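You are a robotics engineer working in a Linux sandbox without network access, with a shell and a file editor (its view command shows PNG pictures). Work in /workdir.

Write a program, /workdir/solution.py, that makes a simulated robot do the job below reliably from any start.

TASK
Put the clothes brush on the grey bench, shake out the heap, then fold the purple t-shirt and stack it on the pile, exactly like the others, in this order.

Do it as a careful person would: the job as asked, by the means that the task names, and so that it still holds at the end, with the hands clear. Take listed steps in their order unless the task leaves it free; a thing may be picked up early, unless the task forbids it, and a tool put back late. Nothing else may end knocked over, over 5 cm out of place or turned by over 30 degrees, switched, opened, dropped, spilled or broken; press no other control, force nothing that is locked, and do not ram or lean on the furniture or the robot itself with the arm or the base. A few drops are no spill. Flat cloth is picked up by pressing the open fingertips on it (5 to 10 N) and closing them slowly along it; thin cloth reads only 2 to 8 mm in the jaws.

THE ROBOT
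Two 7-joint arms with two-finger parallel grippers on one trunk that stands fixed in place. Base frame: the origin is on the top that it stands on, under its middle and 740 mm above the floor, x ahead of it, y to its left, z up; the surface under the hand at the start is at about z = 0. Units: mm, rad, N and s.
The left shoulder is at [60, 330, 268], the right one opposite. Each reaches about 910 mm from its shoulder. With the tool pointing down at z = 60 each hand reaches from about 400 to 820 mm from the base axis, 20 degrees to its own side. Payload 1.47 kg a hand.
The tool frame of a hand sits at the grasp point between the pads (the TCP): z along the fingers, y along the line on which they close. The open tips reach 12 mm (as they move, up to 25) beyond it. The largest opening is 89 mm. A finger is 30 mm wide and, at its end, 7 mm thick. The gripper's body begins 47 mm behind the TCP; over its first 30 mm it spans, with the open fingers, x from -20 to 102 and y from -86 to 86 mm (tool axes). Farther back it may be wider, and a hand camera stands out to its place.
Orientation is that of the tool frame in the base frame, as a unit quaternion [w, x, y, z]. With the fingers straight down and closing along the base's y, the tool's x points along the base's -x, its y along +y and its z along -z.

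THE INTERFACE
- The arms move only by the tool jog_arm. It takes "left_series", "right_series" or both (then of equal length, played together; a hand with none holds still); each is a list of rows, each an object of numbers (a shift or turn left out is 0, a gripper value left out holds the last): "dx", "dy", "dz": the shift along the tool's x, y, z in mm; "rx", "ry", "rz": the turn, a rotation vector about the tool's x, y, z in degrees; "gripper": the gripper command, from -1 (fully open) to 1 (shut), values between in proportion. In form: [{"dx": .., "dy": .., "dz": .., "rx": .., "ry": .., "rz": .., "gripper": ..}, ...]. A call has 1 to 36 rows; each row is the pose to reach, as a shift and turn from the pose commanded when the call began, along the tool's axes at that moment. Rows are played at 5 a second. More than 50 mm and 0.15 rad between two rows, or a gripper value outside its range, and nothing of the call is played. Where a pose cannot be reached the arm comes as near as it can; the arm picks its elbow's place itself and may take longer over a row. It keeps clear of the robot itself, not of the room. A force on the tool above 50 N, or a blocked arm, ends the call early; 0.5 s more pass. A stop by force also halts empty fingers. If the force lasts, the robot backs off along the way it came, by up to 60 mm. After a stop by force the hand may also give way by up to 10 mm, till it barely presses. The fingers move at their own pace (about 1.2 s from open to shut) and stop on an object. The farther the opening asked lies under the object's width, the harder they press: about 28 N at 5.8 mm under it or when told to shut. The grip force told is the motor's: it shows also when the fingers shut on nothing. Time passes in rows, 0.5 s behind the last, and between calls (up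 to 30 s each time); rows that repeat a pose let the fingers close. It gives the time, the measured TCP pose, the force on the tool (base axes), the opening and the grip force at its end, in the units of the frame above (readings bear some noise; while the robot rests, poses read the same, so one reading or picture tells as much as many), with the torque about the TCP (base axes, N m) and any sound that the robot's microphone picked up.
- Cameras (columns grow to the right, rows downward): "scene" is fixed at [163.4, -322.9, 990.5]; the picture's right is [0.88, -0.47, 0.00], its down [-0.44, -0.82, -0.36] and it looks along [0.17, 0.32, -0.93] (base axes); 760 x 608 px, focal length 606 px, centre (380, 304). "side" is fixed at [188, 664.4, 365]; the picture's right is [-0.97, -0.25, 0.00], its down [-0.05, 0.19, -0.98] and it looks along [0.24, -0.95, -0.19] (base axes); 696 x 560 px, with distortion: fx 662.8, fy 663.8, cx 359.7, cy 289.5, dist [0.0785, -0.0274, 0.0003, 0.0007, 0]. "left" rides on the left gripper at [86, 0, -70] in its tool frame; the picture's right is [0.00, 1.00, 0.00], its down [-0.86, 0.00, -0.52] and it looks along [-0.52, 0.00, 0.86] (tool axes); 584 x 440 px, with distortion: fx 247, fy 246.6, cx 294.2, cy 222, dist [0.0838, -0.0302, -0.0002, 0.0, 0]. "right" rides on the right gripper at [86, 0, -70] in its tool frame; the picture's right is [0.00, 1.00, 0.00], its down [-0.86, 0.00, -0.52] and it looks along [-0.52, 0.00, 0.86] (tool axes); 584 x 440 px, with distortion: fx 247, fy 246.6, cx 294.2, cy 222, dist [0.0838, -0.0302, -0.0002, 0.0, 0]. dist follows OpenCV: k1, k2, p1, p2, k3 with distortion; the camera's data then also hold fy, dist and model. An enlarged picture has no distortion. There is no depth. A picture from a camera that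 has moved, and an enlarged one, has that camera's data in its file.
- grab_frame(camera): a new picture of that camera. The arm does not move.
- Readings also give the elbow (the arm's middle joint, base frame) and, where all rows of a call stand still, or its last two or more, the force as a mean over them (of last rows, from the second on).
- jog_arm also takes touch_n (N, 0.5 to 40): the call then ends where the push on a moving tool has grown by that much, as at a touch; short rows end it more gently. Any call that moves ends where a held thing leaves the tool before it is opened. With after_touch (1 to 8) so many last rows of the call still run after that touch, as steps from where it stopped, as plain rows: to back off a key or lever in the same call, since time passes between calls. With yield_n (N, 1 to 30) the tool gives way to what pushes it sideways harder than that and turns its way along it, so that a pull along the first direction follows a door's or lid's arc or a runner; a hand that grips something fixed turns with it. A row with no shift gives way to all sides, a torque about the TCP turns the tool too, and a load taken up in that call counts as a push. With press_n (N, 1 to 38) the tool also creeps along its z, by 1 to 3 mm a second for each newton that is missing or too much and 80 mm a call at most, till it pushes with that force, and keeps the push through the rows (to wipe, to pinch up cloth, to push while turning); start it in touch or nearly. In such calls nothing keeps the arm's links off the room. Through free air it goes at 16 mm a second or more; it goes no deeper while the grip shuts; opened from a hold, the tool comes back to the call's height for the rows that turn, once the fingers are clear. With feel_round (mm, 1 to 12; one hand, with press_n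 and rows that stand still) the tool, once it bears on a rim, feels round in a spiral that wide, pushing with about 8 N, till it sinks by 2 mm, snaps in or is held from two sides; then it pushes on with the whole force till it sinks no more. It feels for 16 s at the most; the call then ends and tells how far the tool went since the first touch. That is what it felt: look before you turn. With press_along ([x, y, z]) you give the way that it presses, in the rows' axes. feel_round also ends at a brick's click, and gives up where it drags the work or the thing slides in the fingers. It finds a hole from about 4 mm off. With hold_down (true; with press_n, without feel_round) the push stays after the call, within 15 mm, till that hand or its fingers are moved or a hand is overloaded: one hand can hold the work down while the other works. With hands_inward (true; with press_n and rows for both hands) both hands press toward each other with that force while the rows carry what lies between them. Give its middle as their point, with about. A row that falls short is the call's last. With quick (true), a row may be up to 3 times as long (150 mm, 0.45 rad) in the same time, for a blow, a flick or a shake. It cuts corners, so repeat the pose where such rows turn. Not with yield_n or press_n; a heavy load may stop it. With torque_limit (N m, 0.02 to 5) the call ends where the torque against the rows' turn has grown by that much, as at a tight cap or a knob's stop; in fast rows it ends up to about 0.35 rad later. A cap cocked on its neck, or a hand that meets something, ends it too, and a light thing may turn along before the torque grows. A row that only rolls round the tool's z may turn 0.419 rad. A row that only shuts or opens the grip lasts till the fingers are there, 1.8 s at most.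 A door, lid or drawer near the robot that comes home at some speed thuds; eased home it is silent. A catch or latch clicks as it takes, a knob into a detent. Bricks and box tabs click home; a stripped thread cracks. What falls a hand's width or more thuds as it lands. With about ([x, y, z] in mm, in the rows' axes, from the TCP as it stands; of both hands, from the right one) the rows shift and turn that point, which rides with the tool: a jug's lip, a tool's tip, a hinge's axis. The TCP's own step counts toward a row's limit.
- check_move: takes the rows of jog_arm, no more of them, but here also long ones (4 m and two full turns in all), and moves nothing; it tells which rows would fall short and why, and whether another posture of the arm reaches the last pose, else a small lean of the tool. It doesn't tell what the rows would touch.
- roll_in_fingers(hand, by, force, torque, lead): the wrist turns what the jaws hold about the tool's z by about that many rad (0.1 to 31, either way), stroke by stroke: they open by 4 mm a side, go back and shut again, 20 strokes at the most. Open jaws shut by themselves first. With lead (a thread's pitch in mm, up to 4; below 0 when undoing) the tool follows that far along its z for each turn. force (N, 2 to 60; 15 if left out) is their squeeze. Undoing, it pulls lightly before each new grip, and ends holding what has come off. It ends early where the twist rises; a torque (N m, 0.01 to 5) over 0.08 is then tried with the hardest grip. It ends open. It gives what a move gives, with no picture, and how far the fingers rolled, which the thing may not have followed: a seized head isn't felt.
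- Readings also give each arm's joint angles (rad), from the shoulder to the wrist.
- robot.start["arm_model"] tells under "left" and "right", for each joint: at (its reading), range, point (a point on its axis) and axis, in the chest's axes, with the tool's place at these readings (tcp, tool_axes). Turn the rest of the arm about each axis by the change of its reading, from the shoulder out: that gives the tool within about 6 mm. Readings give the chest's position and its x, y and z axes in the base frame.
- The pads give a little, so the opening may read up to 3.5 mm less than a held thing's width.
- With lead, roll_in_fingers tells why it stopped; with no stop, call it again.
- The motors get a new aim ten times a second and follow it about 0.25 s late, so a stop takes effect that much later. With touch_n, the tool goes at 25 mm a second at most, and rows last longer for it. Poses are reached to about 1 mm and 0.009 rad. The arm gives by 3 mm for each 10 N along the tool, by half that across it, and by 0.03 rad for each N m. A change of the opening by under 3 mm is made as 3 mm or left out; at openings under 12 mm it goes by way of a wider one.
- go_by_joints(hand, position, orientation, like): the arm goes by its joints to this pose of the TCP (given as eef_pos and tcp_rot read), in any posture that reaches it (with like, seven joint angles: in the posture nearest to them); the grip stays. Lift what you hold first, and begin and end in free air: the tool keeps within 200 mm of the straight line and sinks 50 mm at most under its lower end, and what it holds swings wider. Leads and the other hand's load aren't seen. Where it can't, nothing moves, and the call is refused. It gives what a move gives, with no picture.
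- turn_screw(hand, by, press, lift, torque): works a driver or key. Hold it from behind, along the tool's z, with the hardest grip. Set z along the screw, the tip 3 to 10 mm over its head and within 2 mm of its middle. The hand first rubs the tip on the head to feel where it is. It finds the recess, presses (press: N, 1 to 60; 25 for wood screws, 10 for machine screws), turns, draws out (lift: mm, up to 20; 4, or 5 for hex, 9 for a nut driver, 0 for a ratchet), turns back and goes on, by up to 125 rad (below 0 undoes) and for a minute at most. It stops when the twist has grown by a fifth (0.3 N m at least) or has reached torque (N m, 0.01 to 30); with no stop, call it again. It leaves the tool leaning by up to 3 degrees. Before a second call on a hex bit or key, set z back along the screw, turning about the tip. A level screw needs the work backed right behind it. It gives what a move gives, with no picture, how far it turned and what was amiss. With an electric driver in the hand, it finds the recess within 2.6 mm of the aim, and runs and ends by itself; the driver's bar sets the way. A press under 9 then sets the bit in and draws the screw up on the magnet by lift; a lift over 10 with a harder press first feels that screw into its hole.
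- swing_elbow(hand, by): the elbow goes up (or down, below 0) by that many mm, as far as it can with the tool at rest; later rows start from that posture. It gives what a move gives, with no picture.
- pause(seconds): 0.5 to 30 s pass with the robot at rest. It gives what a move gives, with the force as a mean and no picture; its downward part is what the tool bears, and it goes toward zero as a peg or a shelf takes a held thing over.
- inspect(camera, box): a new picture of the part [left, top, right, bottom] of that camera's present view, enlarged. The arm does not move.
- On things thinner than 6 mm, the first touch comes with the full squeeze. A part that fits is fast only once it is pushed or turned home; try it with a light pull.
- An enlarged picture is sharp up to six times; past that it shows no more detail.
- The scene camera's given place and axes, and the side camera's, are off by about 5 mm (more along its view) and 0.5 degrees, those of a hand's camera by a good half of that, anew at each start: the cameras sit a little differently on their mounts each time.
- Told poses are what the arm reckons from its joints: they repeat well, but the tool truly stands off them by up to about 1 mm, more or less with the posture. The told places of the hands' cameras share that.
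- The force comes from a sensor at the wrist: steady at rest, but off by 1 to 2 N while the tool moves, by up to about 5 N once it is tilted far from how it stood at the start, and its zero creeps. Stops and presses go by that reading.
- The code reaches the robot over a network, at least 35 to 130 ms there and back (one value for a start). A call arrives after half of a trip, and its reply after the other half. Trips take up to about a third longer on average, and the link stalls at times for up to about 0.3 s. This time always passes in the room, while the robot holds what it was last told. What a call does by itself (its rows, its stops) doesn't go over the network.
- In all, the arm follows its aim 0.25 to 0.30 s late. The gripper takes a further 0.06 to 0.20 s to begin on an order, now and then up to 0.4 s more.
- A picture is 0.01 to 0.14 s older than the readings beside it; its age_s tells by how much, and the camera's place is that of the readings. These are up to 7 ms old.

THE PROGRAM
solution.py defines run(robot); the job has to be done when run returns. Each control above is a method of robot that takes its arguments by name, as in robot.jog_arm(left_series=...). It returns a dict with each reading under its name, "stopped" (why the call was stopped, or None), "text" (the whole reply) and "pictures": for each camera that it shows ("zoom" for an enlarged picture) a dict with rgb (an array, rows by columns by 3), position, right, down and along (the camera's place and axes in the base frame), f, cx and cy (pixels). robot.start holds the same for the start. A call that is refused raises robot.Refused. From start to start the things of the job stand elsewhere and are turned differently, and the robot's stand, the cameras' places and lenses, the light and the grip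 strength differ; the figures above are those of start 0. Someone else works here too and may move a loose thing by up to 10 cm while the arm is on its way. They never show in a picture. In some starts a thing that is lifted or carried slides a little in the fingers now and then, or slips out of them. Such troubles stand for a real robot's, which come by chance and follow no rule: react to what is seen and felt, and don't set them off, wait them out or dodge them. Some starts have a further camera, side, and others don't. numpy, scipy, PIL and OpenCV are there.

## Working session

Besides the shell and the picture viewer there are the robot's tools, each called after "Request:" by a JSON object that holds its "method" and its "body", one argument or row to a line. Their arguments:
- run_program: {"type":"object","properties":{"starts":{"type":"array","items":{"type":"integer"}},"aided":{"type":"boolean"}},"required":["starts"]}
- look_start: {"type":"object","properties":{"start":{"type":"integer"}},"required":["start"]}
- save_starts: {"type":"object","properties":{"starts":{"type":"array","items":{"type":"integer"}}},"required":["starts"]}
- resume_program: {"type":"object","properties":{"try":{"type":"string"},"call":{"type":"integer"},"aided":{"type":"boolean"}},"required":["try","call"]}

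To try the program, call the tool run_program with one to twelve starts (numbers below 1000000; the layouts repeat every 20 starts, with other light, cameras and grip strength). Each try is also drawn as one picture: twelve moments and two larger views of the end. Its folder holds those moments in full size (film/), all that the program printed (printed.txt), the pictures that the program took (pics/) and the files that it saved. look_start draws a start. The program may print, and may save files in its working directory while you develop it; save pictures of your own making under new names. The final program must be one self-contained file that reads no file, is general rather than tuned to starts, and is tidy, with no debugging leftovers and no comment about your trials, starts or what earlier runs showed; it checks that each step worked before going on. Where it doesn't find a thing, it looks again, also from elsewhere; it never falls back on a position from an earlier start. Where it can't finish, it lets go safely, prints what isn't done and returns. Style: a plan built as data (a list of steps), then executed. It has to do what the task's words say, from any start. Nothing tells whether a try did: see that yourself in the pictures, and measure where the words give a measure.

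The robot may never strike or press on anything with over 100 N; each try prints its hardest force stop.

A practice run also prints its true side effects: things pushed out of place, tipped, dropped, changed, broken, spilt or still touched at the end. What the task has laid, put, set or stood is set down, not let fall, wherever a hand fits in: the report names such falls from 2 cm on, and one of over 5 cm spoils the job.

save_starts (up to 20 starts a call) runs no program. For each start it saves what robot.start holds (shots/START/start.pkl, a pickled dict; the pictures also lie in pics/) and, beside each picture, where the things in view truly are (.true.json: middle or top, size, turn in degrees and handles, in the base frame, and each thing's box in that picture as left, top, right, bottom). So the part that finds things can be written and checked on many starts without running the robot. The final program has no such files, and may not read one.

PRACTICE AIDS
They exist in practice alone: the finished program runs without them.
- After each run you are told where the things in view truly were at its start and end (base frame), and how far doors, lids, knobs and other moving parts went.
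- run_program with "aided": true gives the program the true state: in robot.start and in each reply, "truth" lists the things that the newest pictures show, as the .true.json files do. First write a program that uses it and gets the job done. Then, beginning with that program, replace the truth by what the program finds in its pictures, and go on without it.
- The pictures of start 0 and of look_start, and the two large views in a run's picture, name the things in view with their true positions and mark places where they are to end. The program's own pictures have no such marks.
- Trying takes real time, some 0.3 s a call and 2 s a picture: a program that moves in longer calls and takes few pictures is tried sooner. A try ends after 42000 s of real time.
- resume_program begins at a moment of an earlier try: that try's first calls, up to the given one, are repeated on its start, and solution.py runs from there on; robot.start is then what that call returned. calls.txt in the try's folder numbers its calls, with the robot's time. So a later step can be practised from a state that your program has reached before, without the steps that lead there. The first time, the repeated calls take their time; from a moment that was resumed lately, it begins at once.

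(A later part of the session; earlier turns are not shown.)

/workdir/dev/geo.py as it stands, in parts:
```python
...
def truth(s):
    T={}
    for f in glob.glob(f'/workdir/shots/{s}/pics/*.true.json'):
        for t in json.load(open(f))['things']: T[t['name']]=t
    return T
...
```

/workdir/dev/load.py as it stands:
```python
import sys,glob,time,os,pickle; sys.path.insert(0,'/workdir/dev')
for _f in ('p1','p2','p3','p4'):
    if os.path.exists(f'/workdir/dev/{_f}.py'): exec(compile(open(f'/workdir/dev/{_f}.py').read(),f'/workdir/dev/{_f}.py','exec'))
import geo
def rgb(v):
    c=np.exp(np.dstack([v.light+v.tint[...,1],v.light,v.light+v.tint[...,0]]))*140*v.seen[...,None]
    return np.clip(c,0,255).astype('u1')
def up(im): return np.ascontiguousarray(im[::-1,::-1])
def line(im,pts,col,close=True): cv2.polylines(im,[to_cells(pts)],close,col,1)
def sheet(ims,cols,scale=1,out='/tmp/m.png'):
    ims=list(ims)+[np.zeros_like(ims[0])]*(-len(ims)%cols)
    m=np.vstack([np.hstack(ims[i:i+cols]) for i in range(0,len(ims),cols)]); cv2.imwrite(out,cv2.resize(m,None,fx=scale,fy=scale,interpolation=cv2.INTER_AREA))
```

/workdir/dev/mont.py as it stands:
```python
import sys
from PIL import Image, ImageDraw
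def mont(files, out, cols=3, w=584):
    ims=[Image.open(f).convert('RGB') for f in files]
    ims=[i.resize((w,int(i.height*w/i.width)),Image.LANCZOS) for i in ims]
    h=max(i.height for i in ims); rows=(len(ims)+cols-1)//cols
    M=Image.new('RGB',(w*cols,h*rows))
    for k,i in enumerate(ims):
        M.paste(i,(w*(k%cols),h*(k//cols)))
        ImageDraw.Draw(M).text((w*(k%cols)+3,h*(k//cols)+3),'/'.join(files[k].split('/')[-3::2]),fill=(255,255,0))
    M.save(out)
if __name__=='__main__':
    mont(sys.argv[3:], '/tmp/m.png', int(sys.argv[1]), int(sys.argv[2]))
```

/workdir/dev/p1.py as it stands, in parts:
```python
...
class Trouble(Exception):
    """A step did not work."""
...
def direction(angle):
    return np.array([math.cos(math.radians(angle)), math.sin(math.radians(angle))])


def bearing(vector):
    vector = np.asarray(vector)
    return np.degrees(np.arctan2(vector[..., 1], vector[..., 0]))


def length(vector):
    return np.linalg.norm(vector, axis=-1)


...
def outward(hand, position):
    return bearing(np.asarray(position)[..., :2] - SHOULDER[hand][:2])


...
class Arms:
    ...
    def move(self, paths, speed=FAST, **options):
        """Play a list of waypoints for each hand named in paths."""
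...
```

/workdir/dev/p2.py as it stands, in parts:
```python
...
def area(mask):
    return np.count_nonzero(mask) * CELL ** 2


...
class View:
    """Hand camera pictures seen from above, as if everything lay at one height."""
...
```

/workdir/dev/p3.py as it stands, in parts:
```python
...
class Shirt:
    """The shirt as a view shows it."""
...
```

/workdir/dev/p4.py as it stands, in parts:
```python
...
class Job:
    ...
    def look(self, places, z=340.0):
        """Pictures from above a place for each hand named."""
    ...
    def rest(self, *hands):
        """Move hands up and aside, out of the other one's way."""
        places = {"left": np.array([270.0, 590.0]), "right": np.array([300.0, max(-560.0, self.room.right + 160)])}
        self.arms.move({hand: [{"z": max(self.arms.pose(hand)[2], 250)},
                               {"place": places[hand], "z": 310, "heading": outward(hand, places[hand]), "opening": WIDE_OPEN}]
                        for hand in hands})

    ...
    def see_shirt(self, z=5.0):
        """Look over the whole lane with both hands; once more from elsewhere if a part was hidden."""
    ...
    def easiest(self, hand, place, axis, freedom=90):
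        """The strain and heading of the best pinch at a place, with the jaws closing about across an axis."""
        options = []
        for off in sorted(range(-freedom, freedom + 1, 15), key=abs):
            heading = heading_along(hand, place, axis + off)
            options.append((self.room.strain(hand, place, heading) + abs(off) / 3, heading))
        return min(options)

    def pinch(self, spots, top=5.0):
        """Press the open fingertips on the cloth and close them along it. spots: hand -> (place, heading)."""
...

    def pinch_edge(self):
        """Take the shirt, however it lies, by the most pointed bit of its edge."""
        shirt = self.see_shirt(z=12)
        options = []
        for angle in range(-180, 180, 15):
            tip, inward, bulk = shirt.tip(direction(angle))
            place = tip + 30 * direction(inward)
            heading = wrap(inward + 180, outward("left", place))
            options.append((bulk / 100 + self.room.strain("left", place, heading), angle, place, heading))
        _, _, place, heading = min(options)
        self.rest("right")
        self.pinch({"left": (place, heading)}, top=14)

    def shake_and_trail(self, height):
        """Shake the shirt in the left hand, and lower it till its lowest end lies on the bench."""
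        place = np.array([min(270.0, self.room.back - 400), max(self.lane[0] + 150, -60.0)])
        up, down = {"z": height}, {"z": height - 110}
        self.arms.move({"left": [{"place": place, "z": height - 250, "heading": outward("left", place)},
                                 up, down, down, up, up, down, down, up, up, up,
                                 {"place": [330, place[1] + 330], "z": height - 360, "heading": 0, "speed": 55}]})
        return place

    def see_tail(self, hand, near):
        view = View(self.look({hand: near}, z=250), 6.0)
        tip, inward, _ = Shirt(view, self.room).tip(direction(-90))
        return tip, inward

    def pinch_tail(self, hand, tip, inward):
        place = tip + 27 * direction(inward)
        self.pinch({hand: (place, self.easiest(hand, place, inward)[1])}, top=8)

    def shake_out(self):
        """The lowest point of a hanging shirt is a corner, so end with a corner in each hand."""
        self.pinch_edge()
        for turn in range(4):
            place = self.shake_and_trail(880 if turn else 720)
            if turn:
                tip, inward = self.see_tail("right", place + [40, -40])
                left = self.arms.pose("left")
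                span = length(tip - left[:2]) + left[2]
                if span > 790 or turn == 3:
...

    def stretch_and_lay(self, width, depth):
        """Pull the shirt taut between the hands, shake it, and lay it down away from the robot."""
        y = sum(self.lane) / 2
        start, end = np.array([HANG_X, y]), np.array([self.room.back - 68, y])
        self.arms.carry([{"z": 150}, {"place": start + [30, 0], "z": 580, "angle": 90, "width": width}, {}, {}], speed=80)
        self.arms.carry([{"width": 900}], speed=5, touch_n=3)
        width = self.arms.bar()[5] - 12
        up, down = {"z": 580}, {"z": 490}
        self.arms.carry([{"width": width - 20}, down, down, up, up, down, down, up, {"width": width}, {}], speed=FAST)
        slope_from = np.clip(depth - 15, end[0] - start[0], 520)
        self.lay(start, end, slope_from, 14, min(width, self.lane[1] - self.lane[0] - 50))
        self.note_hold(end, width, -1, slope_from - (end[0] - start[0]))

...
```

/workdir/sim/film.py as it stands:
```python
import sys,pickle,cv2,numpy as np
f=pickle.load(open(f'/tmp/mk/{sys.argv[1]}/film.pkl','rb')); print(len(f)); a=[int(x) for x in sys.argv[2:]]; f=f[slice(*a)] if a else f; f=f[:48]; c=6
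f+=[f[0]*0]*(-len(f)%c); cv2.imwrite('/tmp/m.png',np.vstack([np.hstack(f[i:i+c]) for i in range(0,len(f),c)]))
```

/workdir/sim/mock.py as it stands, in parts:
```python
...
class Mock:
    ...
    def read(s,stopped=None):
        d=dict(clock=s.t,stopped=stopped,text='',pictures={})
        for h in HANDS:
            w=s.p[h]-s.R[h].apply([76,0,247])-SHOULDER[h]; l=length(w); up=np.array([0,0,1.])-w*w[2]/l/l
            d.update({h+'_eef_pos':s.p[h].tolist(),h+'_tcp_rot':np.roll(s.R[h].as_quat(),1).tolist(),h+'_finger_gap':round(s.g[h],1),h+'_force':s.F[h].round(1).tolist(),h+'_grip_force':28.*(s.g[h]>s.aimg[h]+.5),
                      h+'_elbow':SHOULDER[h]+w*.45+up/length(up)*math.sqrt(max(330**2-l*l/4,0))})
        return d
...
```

```bash
cd /workdir; python3 - <<'EOF'
s=open('dev/p4.py').read()
a=s.index("    def pinch_edge(self):"); b=s.index("    def stretch_and_lay")
s=s[:a]+'''    def pinch_edge(self):
        """Take the shirt, however it lies, by the most pointed bit of its edge. Returns whether that is a corner."""
        shirt = self.see_shirt(z=12)
        options = []
        for angle in range(-180, 180, 15):
            tip, inward, bulk = shirt.tip(direction(angle))
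            place = tip + 28 * direction(inward)
            strain, heading = self.easiest("left", place, inward, 45)
            options.append((bulk / 100 + strain / 2, angle, place, heading, bulk))
        _, _, place, heading, bulk = min(options)
        self.rest("right")
        self.pinch({"left": (place, heading)}, top=12)
        return bulk < 3600 and area(shirt.mask) > 110000

    def shake_and_trail(self):
        """Shake the shirt in the left hand, and lower it along the bench, so that its lowest end lies apart."""
        start = np.array([min(270.0, self.room.back - 410), max(self.lane[0] + 110, -150.0)])
        end = np.array([390.0, min(start[1] + 500, self.room.left - 150)])
        up, down = {"z": 840}, {"z": 730}
        self.arms.move({"left": [{"place": start + [20, 60], "z": 520, "heading": outward("left", start)}, {"place": start, **up},
                                 down, down, up, up, down, down, up, up, up, {"z": 800, "speed": 55},
                                 {"place": end, "z": 330, "heading": outward("left", end), "speed": 55}]})
        return start, end

    def see_tail(self, hand, start, end):
        """The place to pinch the end of the trailed shirt, and the way into the cloth there."""
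        view = View(self.look({hand: start + 0.25 * (end - start)}, z=280), 6.0)
        tip, inward, _ = Shirt(view, self.room).tip(direction(bearing(start - end)))
        return tip + 26 * direction(inward), inward

    def shake_out(self):
        """The lowest point of a hanging shirt is a corner, so end with a corner in each hand."""
        by_corner = self.pinch_edge()
        for _ in range(4):
            start, end = self.shake_and_trail()
            if by_corner:
                place, inward = self.see_tail("right", start, end)
                strain, heading = self.easiest("right", place, inward)
                span = math.hypot(length(place - end), 330)
                if span > 440 and strain < math.inf:
                    self.pinch({"right": (place, heading)}, top=8)
                    return self.stretch_and_lay(min(span, 560), 470)
                self.rest("right")
            self.arms.move({"left": [{"place": end + [90, 0], "z": 40}, {"opening": 60}, {}, {"z": 200}]}, speed=70)
            place, inward = self.see_tail("left", start, end)
            self.pinch({"left": (place, self.easiest("left", place, inward)[1])}, top=8)
            by_corner = True
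        raise Trouble("the shirt does not hang loose")

'''+s[b:]
open('dev/p4.py','w').write(s)
EOF
cat > sim/par.sh <<'EOF'
#!/bin/bash
# par.sh "opts" starts...
cd /workdir; o=$1; shift; echo "$@" | tr ' ' '\n' | xargs -P2 -I{} sh -c "python3 sim/mock.py {} $o > /tmp/mk_{}.out 2>&1"; for s in "$@"; do cat /tmp/mk_$s.out; done
EOF
chmod +x sim/par.sh; timeout 570 sim/par.sh "lim=150" 0 3 4 12; for s in 0 3 4 12; do grep -E "FIT|true|====|!!!" /tmp/mk/$s/log.txt | tail -n +4| cut -c1-200; done
```

```text
0 FAIL edges [17, 379, -218, 735] neck [-120.0, 304.0] z 247..609 tray 828 awake 151s t 285 pics 36 97s {'shelf left': (-6, 186, 'spread the shirt')}
    could not spread the shirt: no two corners of the shirt can be made out
    could not fold the first side: the shirt does not lie spread
    limit
3 FAIL edges [167, 773, 66, 781] neck [51.0, 801.0] z 1..67 tray 768 awake 152s t 225 pics 21 149s {'shelf left': (-8, 210, 'shake out the heap')}
    could not shake out the heap: the purple t-shirt is not in sight
    could not shake out the heap: the purple t-shirt is not in sight
    could not shake out the heap: the purple t-shirt is not in sight
    limit
4 FAIL edges [355, 308, 251, 647] neck [286.0, 204.0] z 1..49 tray 776 awake 155s t 232 pics 19 128s {'shelf left': (-8, 78, 'shake out the heap')}
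    could not shake out the heap: the purple t-shirt is not in sight
    limit
12 FAIL edges [307, 336, 239, 617] neck [338.0, 499.0] z 0..43 tray 807 awake 151s t 265 pics 35 111s {}
    could not spread the shirt: no two corners of the shirt can be made out
    could not spread the shirt: no two corners of the shirt can be made out
    limit
  62.9 ===== shake out the heap real 0 min
 126.2 ===== spread the shirt real 1 min
 128.2 FIT 4 -282.4 held [[184.9, -257.4], [617.4, 305.7]] up False ends None ((hem, -1), (shoulder, -1), (sleeve, -1))
 128.2    true held [[626.3, -209.3], [43.3, 136.5]]
 128.2 !!!!! spread the shirt Trouble('no two corners of the shirt can be made out')
 128.2 ===== shake out the heap real 1 min
 173.1 ===== spread the shirt real 1 min
 177.2 FIT 8 765.2 held [[701.3, -179.1], [78.7, 350.8]] up False ends None ((hem, -1), (shoulder, 1), (shoulder, -1), (sleeve, 1), (sleeve, -1))
 177.2    true held [[623.9, 214.2], [157.5, -331.5]]
 203.1 FIT 10 654.5 held [[599.0, -145.2], [33.7, -177.0]] up False ends [[442.3, -217.7], [480.4, 327.8]] ((hem, 1), (hem, -1), (shoulder, 1), (shoulder, -1), (sleeve, 1))
 203.1    true held [[589.2, 190.4], [58.0, 187.6]]
 203.1 ===== fold the first side real 1 min
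 221.2 FIT 11 310.4 held [[630.6, -41.5], [94.0, -147.0]] up True ends None ((hem, -1), (shoulder, 1), (shoulder, -1))
 221.2    true held [[624.2, -106.3], [45.5, -143.3]]
 221.2 !!!!! fold the first side Trouble('the shirt does not lie spread')
 221.2 ===== spread the shirt real 1 min
 223.2 FIT 12 325.6 held [[628.4, -44.0], [90.7, -143.9]] up True ends None ((hem, -1), (shoulder, 1), (shoulder, -1))
 223.2    true held [[624.2, -106.3], [45.5, -143.3]]
 250.0 FIT 14 183.7 held [[611.8, -204.6], [77.4, 132.8]] up False ends None ((hem, -1), (shoulder, 1), (shoulder, -1), (sleeve, -1))
 250.0    true held [[585.1, 168.0], [45.8, -131.9]]
 275.4 FIT 16 235.2 held [[631.4, -120.8], [92.0, -179.2]] up False ends None ((hem, 1), (shoulder, -1), (sleeve, 1))
 275.4    true held [[559.4, 178.0], [58.0, 187.6]]
  62.1 ===== shake out the heap real 0 min
 107.5 !!!!! shake out the heap Trouble('the purple t-shirt is not in sight')
 117.9 ===== shake out the heap real 1 min
 160.7 !!!!! shake out the heap Trouble('the purple t-shirt is not in sight')
 171.2 ===== shake out the heap real 2 min
 214.8 !!!!! shake out the heap Trouble('the purple t-shirt is not in sight')
  60.3 ===== shake out the heap real 0 min
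 103.5 !!!!! shake out the heap Trouble('the purple t-shirt is not in sight')
 113.9 ===== shake out the heap real 1 min
  63.7 ===== shake out the heap real 0 min
 127.7 ===== spread the shirt real 1 min
 131.6 FIT 5 728.7 held [[625.9, 107.5], [63.4, -205.9]] up True ends None ((hem, 1), (shoulder, 1), (shoulder, -1), (sleeve, 1))
 131.6    true held [[623.0, 109.1], [73.9, -195.9]]
 157.8 FIT 7 99.1 held [[579.0, -47.2], [16.3, -183.4]] up False ends None ((shoulder, 1), (shoulder, -1), (sleeve, 1))
 157.8    true held [[592.5, 121.5], [63.7, 192.1]]
 157.8 !!!!! spread the shirt Trouble('no two corners of the shirt can be made out')
 157.8 ===== shake out the heap real 1 min
 248.3 ===== spread the shirt real 2 min
 252.4 FIT 15 -362.9 held [[40.4, -284.0], [593.3, 108.1]] up False ends None ((hem, -1))
 252.4    true held [[189.8, -324.5], [569.8, 158.7]]
 252.4 !!!!! spread the shirt Trouble('no two corners of the shirt can be made out')
 252.4 ===== shake out the heap real 2 min
```

```bash
cd /workdir; python3 sim/film.py 0 0 48; cp /tmp/m.png /tmp/a.png; python3 dev/mont.py 4 390 /tmp/mk/0/d*.png
```

```text
48
```

View /tmp/a.png

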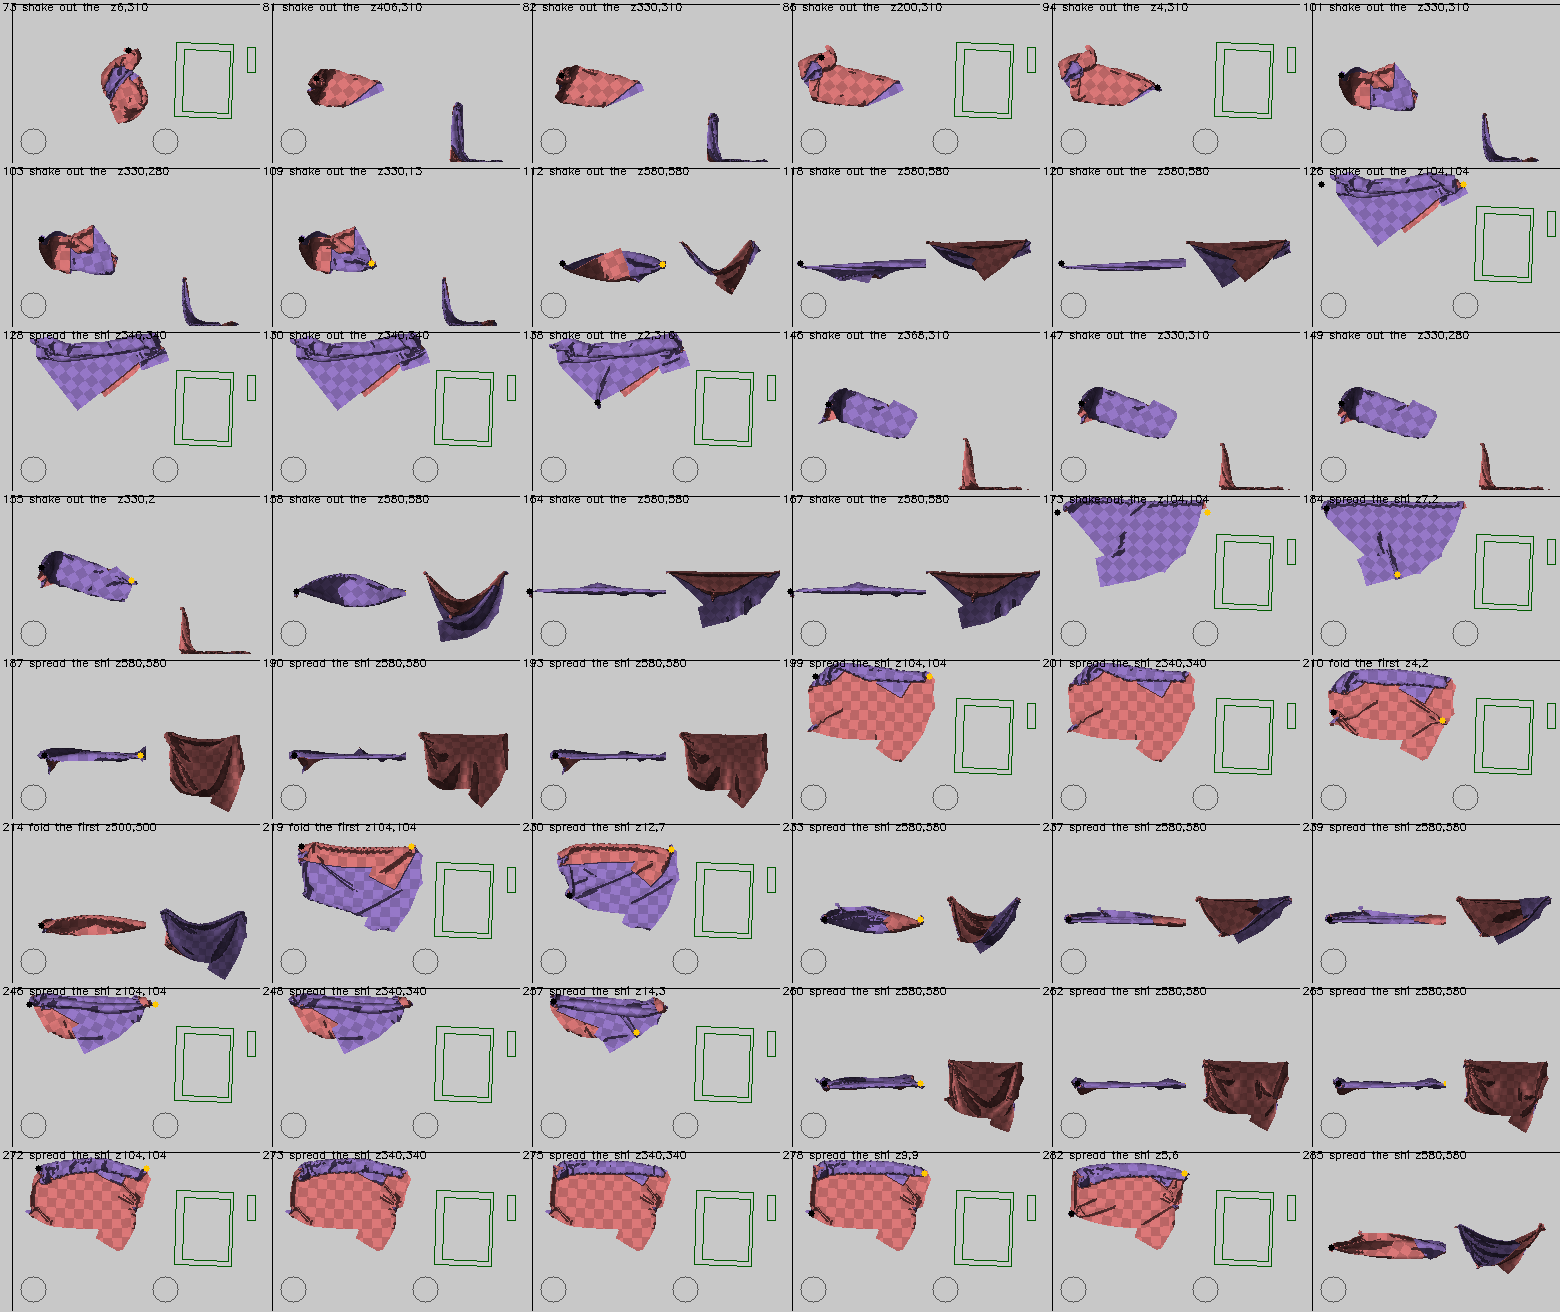

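View /tmp/m.png

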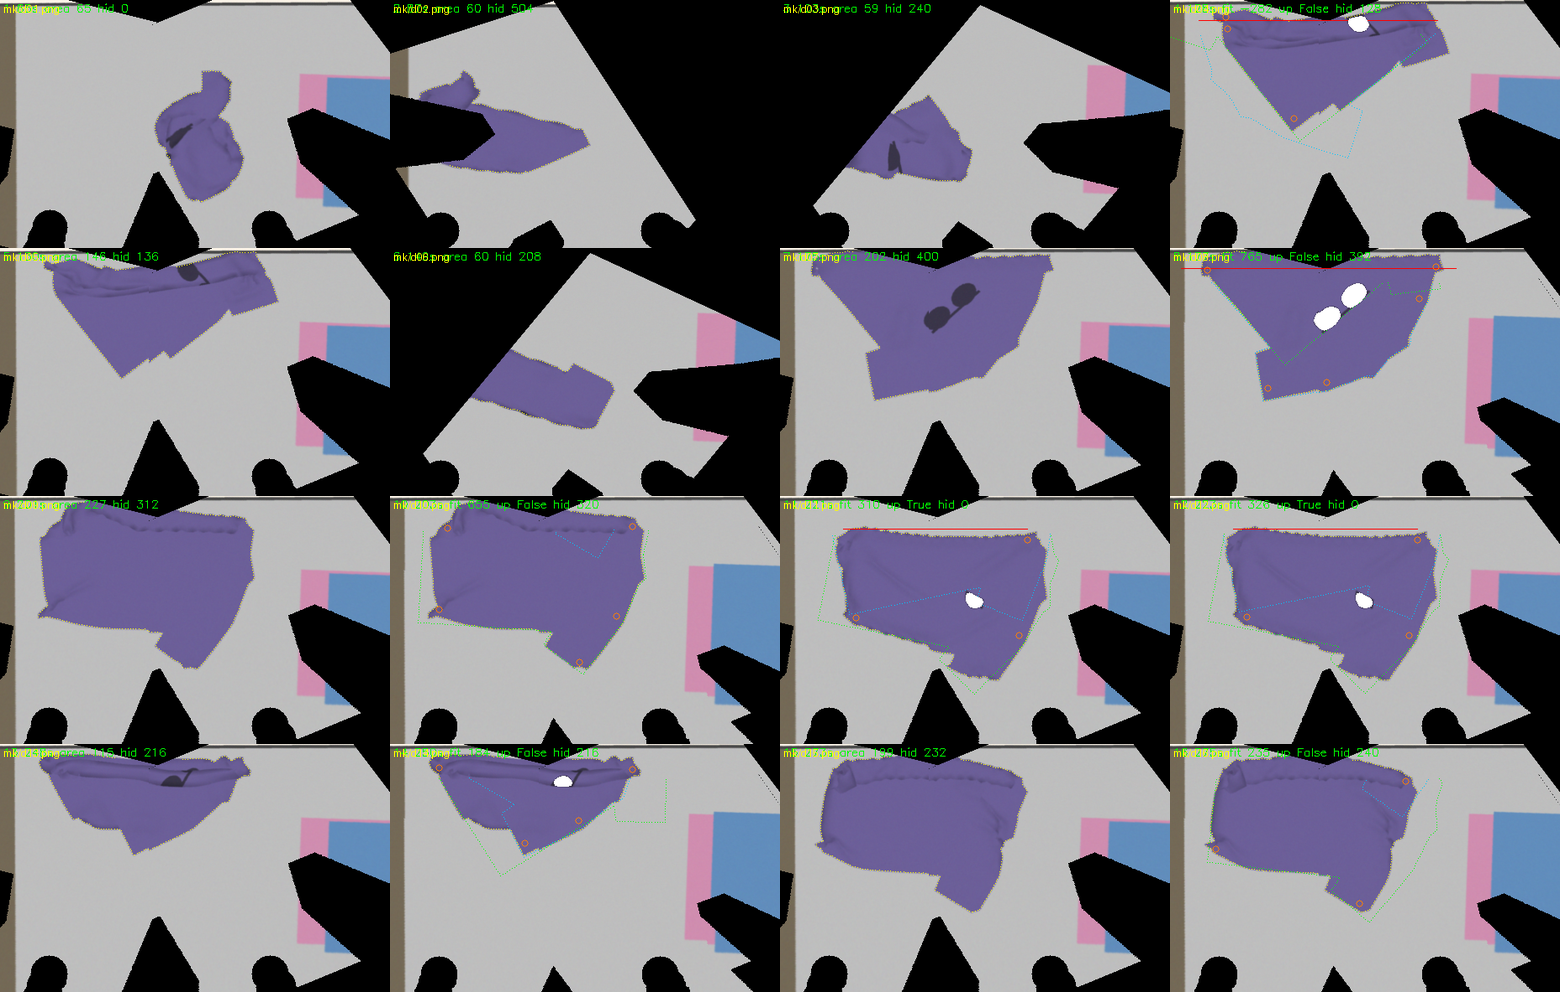

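```bash
cd /workdir; python3 sim/film.py 3 0 12; cp /tmp/m.png /tmp/a.png; python3 sim/film.py 4 0 12;  python3 -c "
import cv2,numpy as np; cv2.imwrite('/tmp/m.png',np.vstack([cv2.imread('/tmp/a.png'),cv2.imread('/tmp/m.png')]))"; grep -v jog /tmp/mk/3/log.txt | sed -n 17,30p | cut -c1-150; python3 -c "
import sys; sys.path.insert(0,'dev'); import geo
print([ {k:v for k,v in t.items() if k in('size','top_z')} for s in range(6) for n,t in geo.truth(s).items() if 'purple' in n])"
```

```text
45
47
  68.6 > pinch ({left: ([260.8, -192.2], -96.8)}) {top: 12}
  75.0 > shake_and_trail () 
  83.9 < shake_and_trail ([270.0, -144.0], [390.0, 356.0])
  87.7 > see_tail (left, [270.0, -144.0], [390.0, 356.0]) 
  89.3 < see_tail ([451.8, 304.2], 56.6)
  89.3 > pinch ({left: ([451.8, 304.2], 56.6)}) {top: 8}
  96.0 > shake_and_trail () 
 105.5 < shake_and_trail ([270.0, -144.0], [390.0, 356.0])
 105.5 > see_tail (right, [270.0, -144.0], [390.0, 356.0]) 
 107.5 !!!!! shake out the heap Trouble('the purple t-shirt is not in sight')
 117.9 ===== shake out the heap real 1 min
 122.2 > pinch ({left: ([336.7, 287.0], 57.5)}) {top: 12}
 128.0 > shake_and_trail () 
 137.5 < shake_and_trail ([270.0, -144.0], [390.0, 356.0])
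[{'top_z': 144.0}, {'top_z': 144.0}, {'top_z': 144.0}, {'top_z': 166.0}, {'top_z': 166.0}, {'top_z': 166.0}]
```

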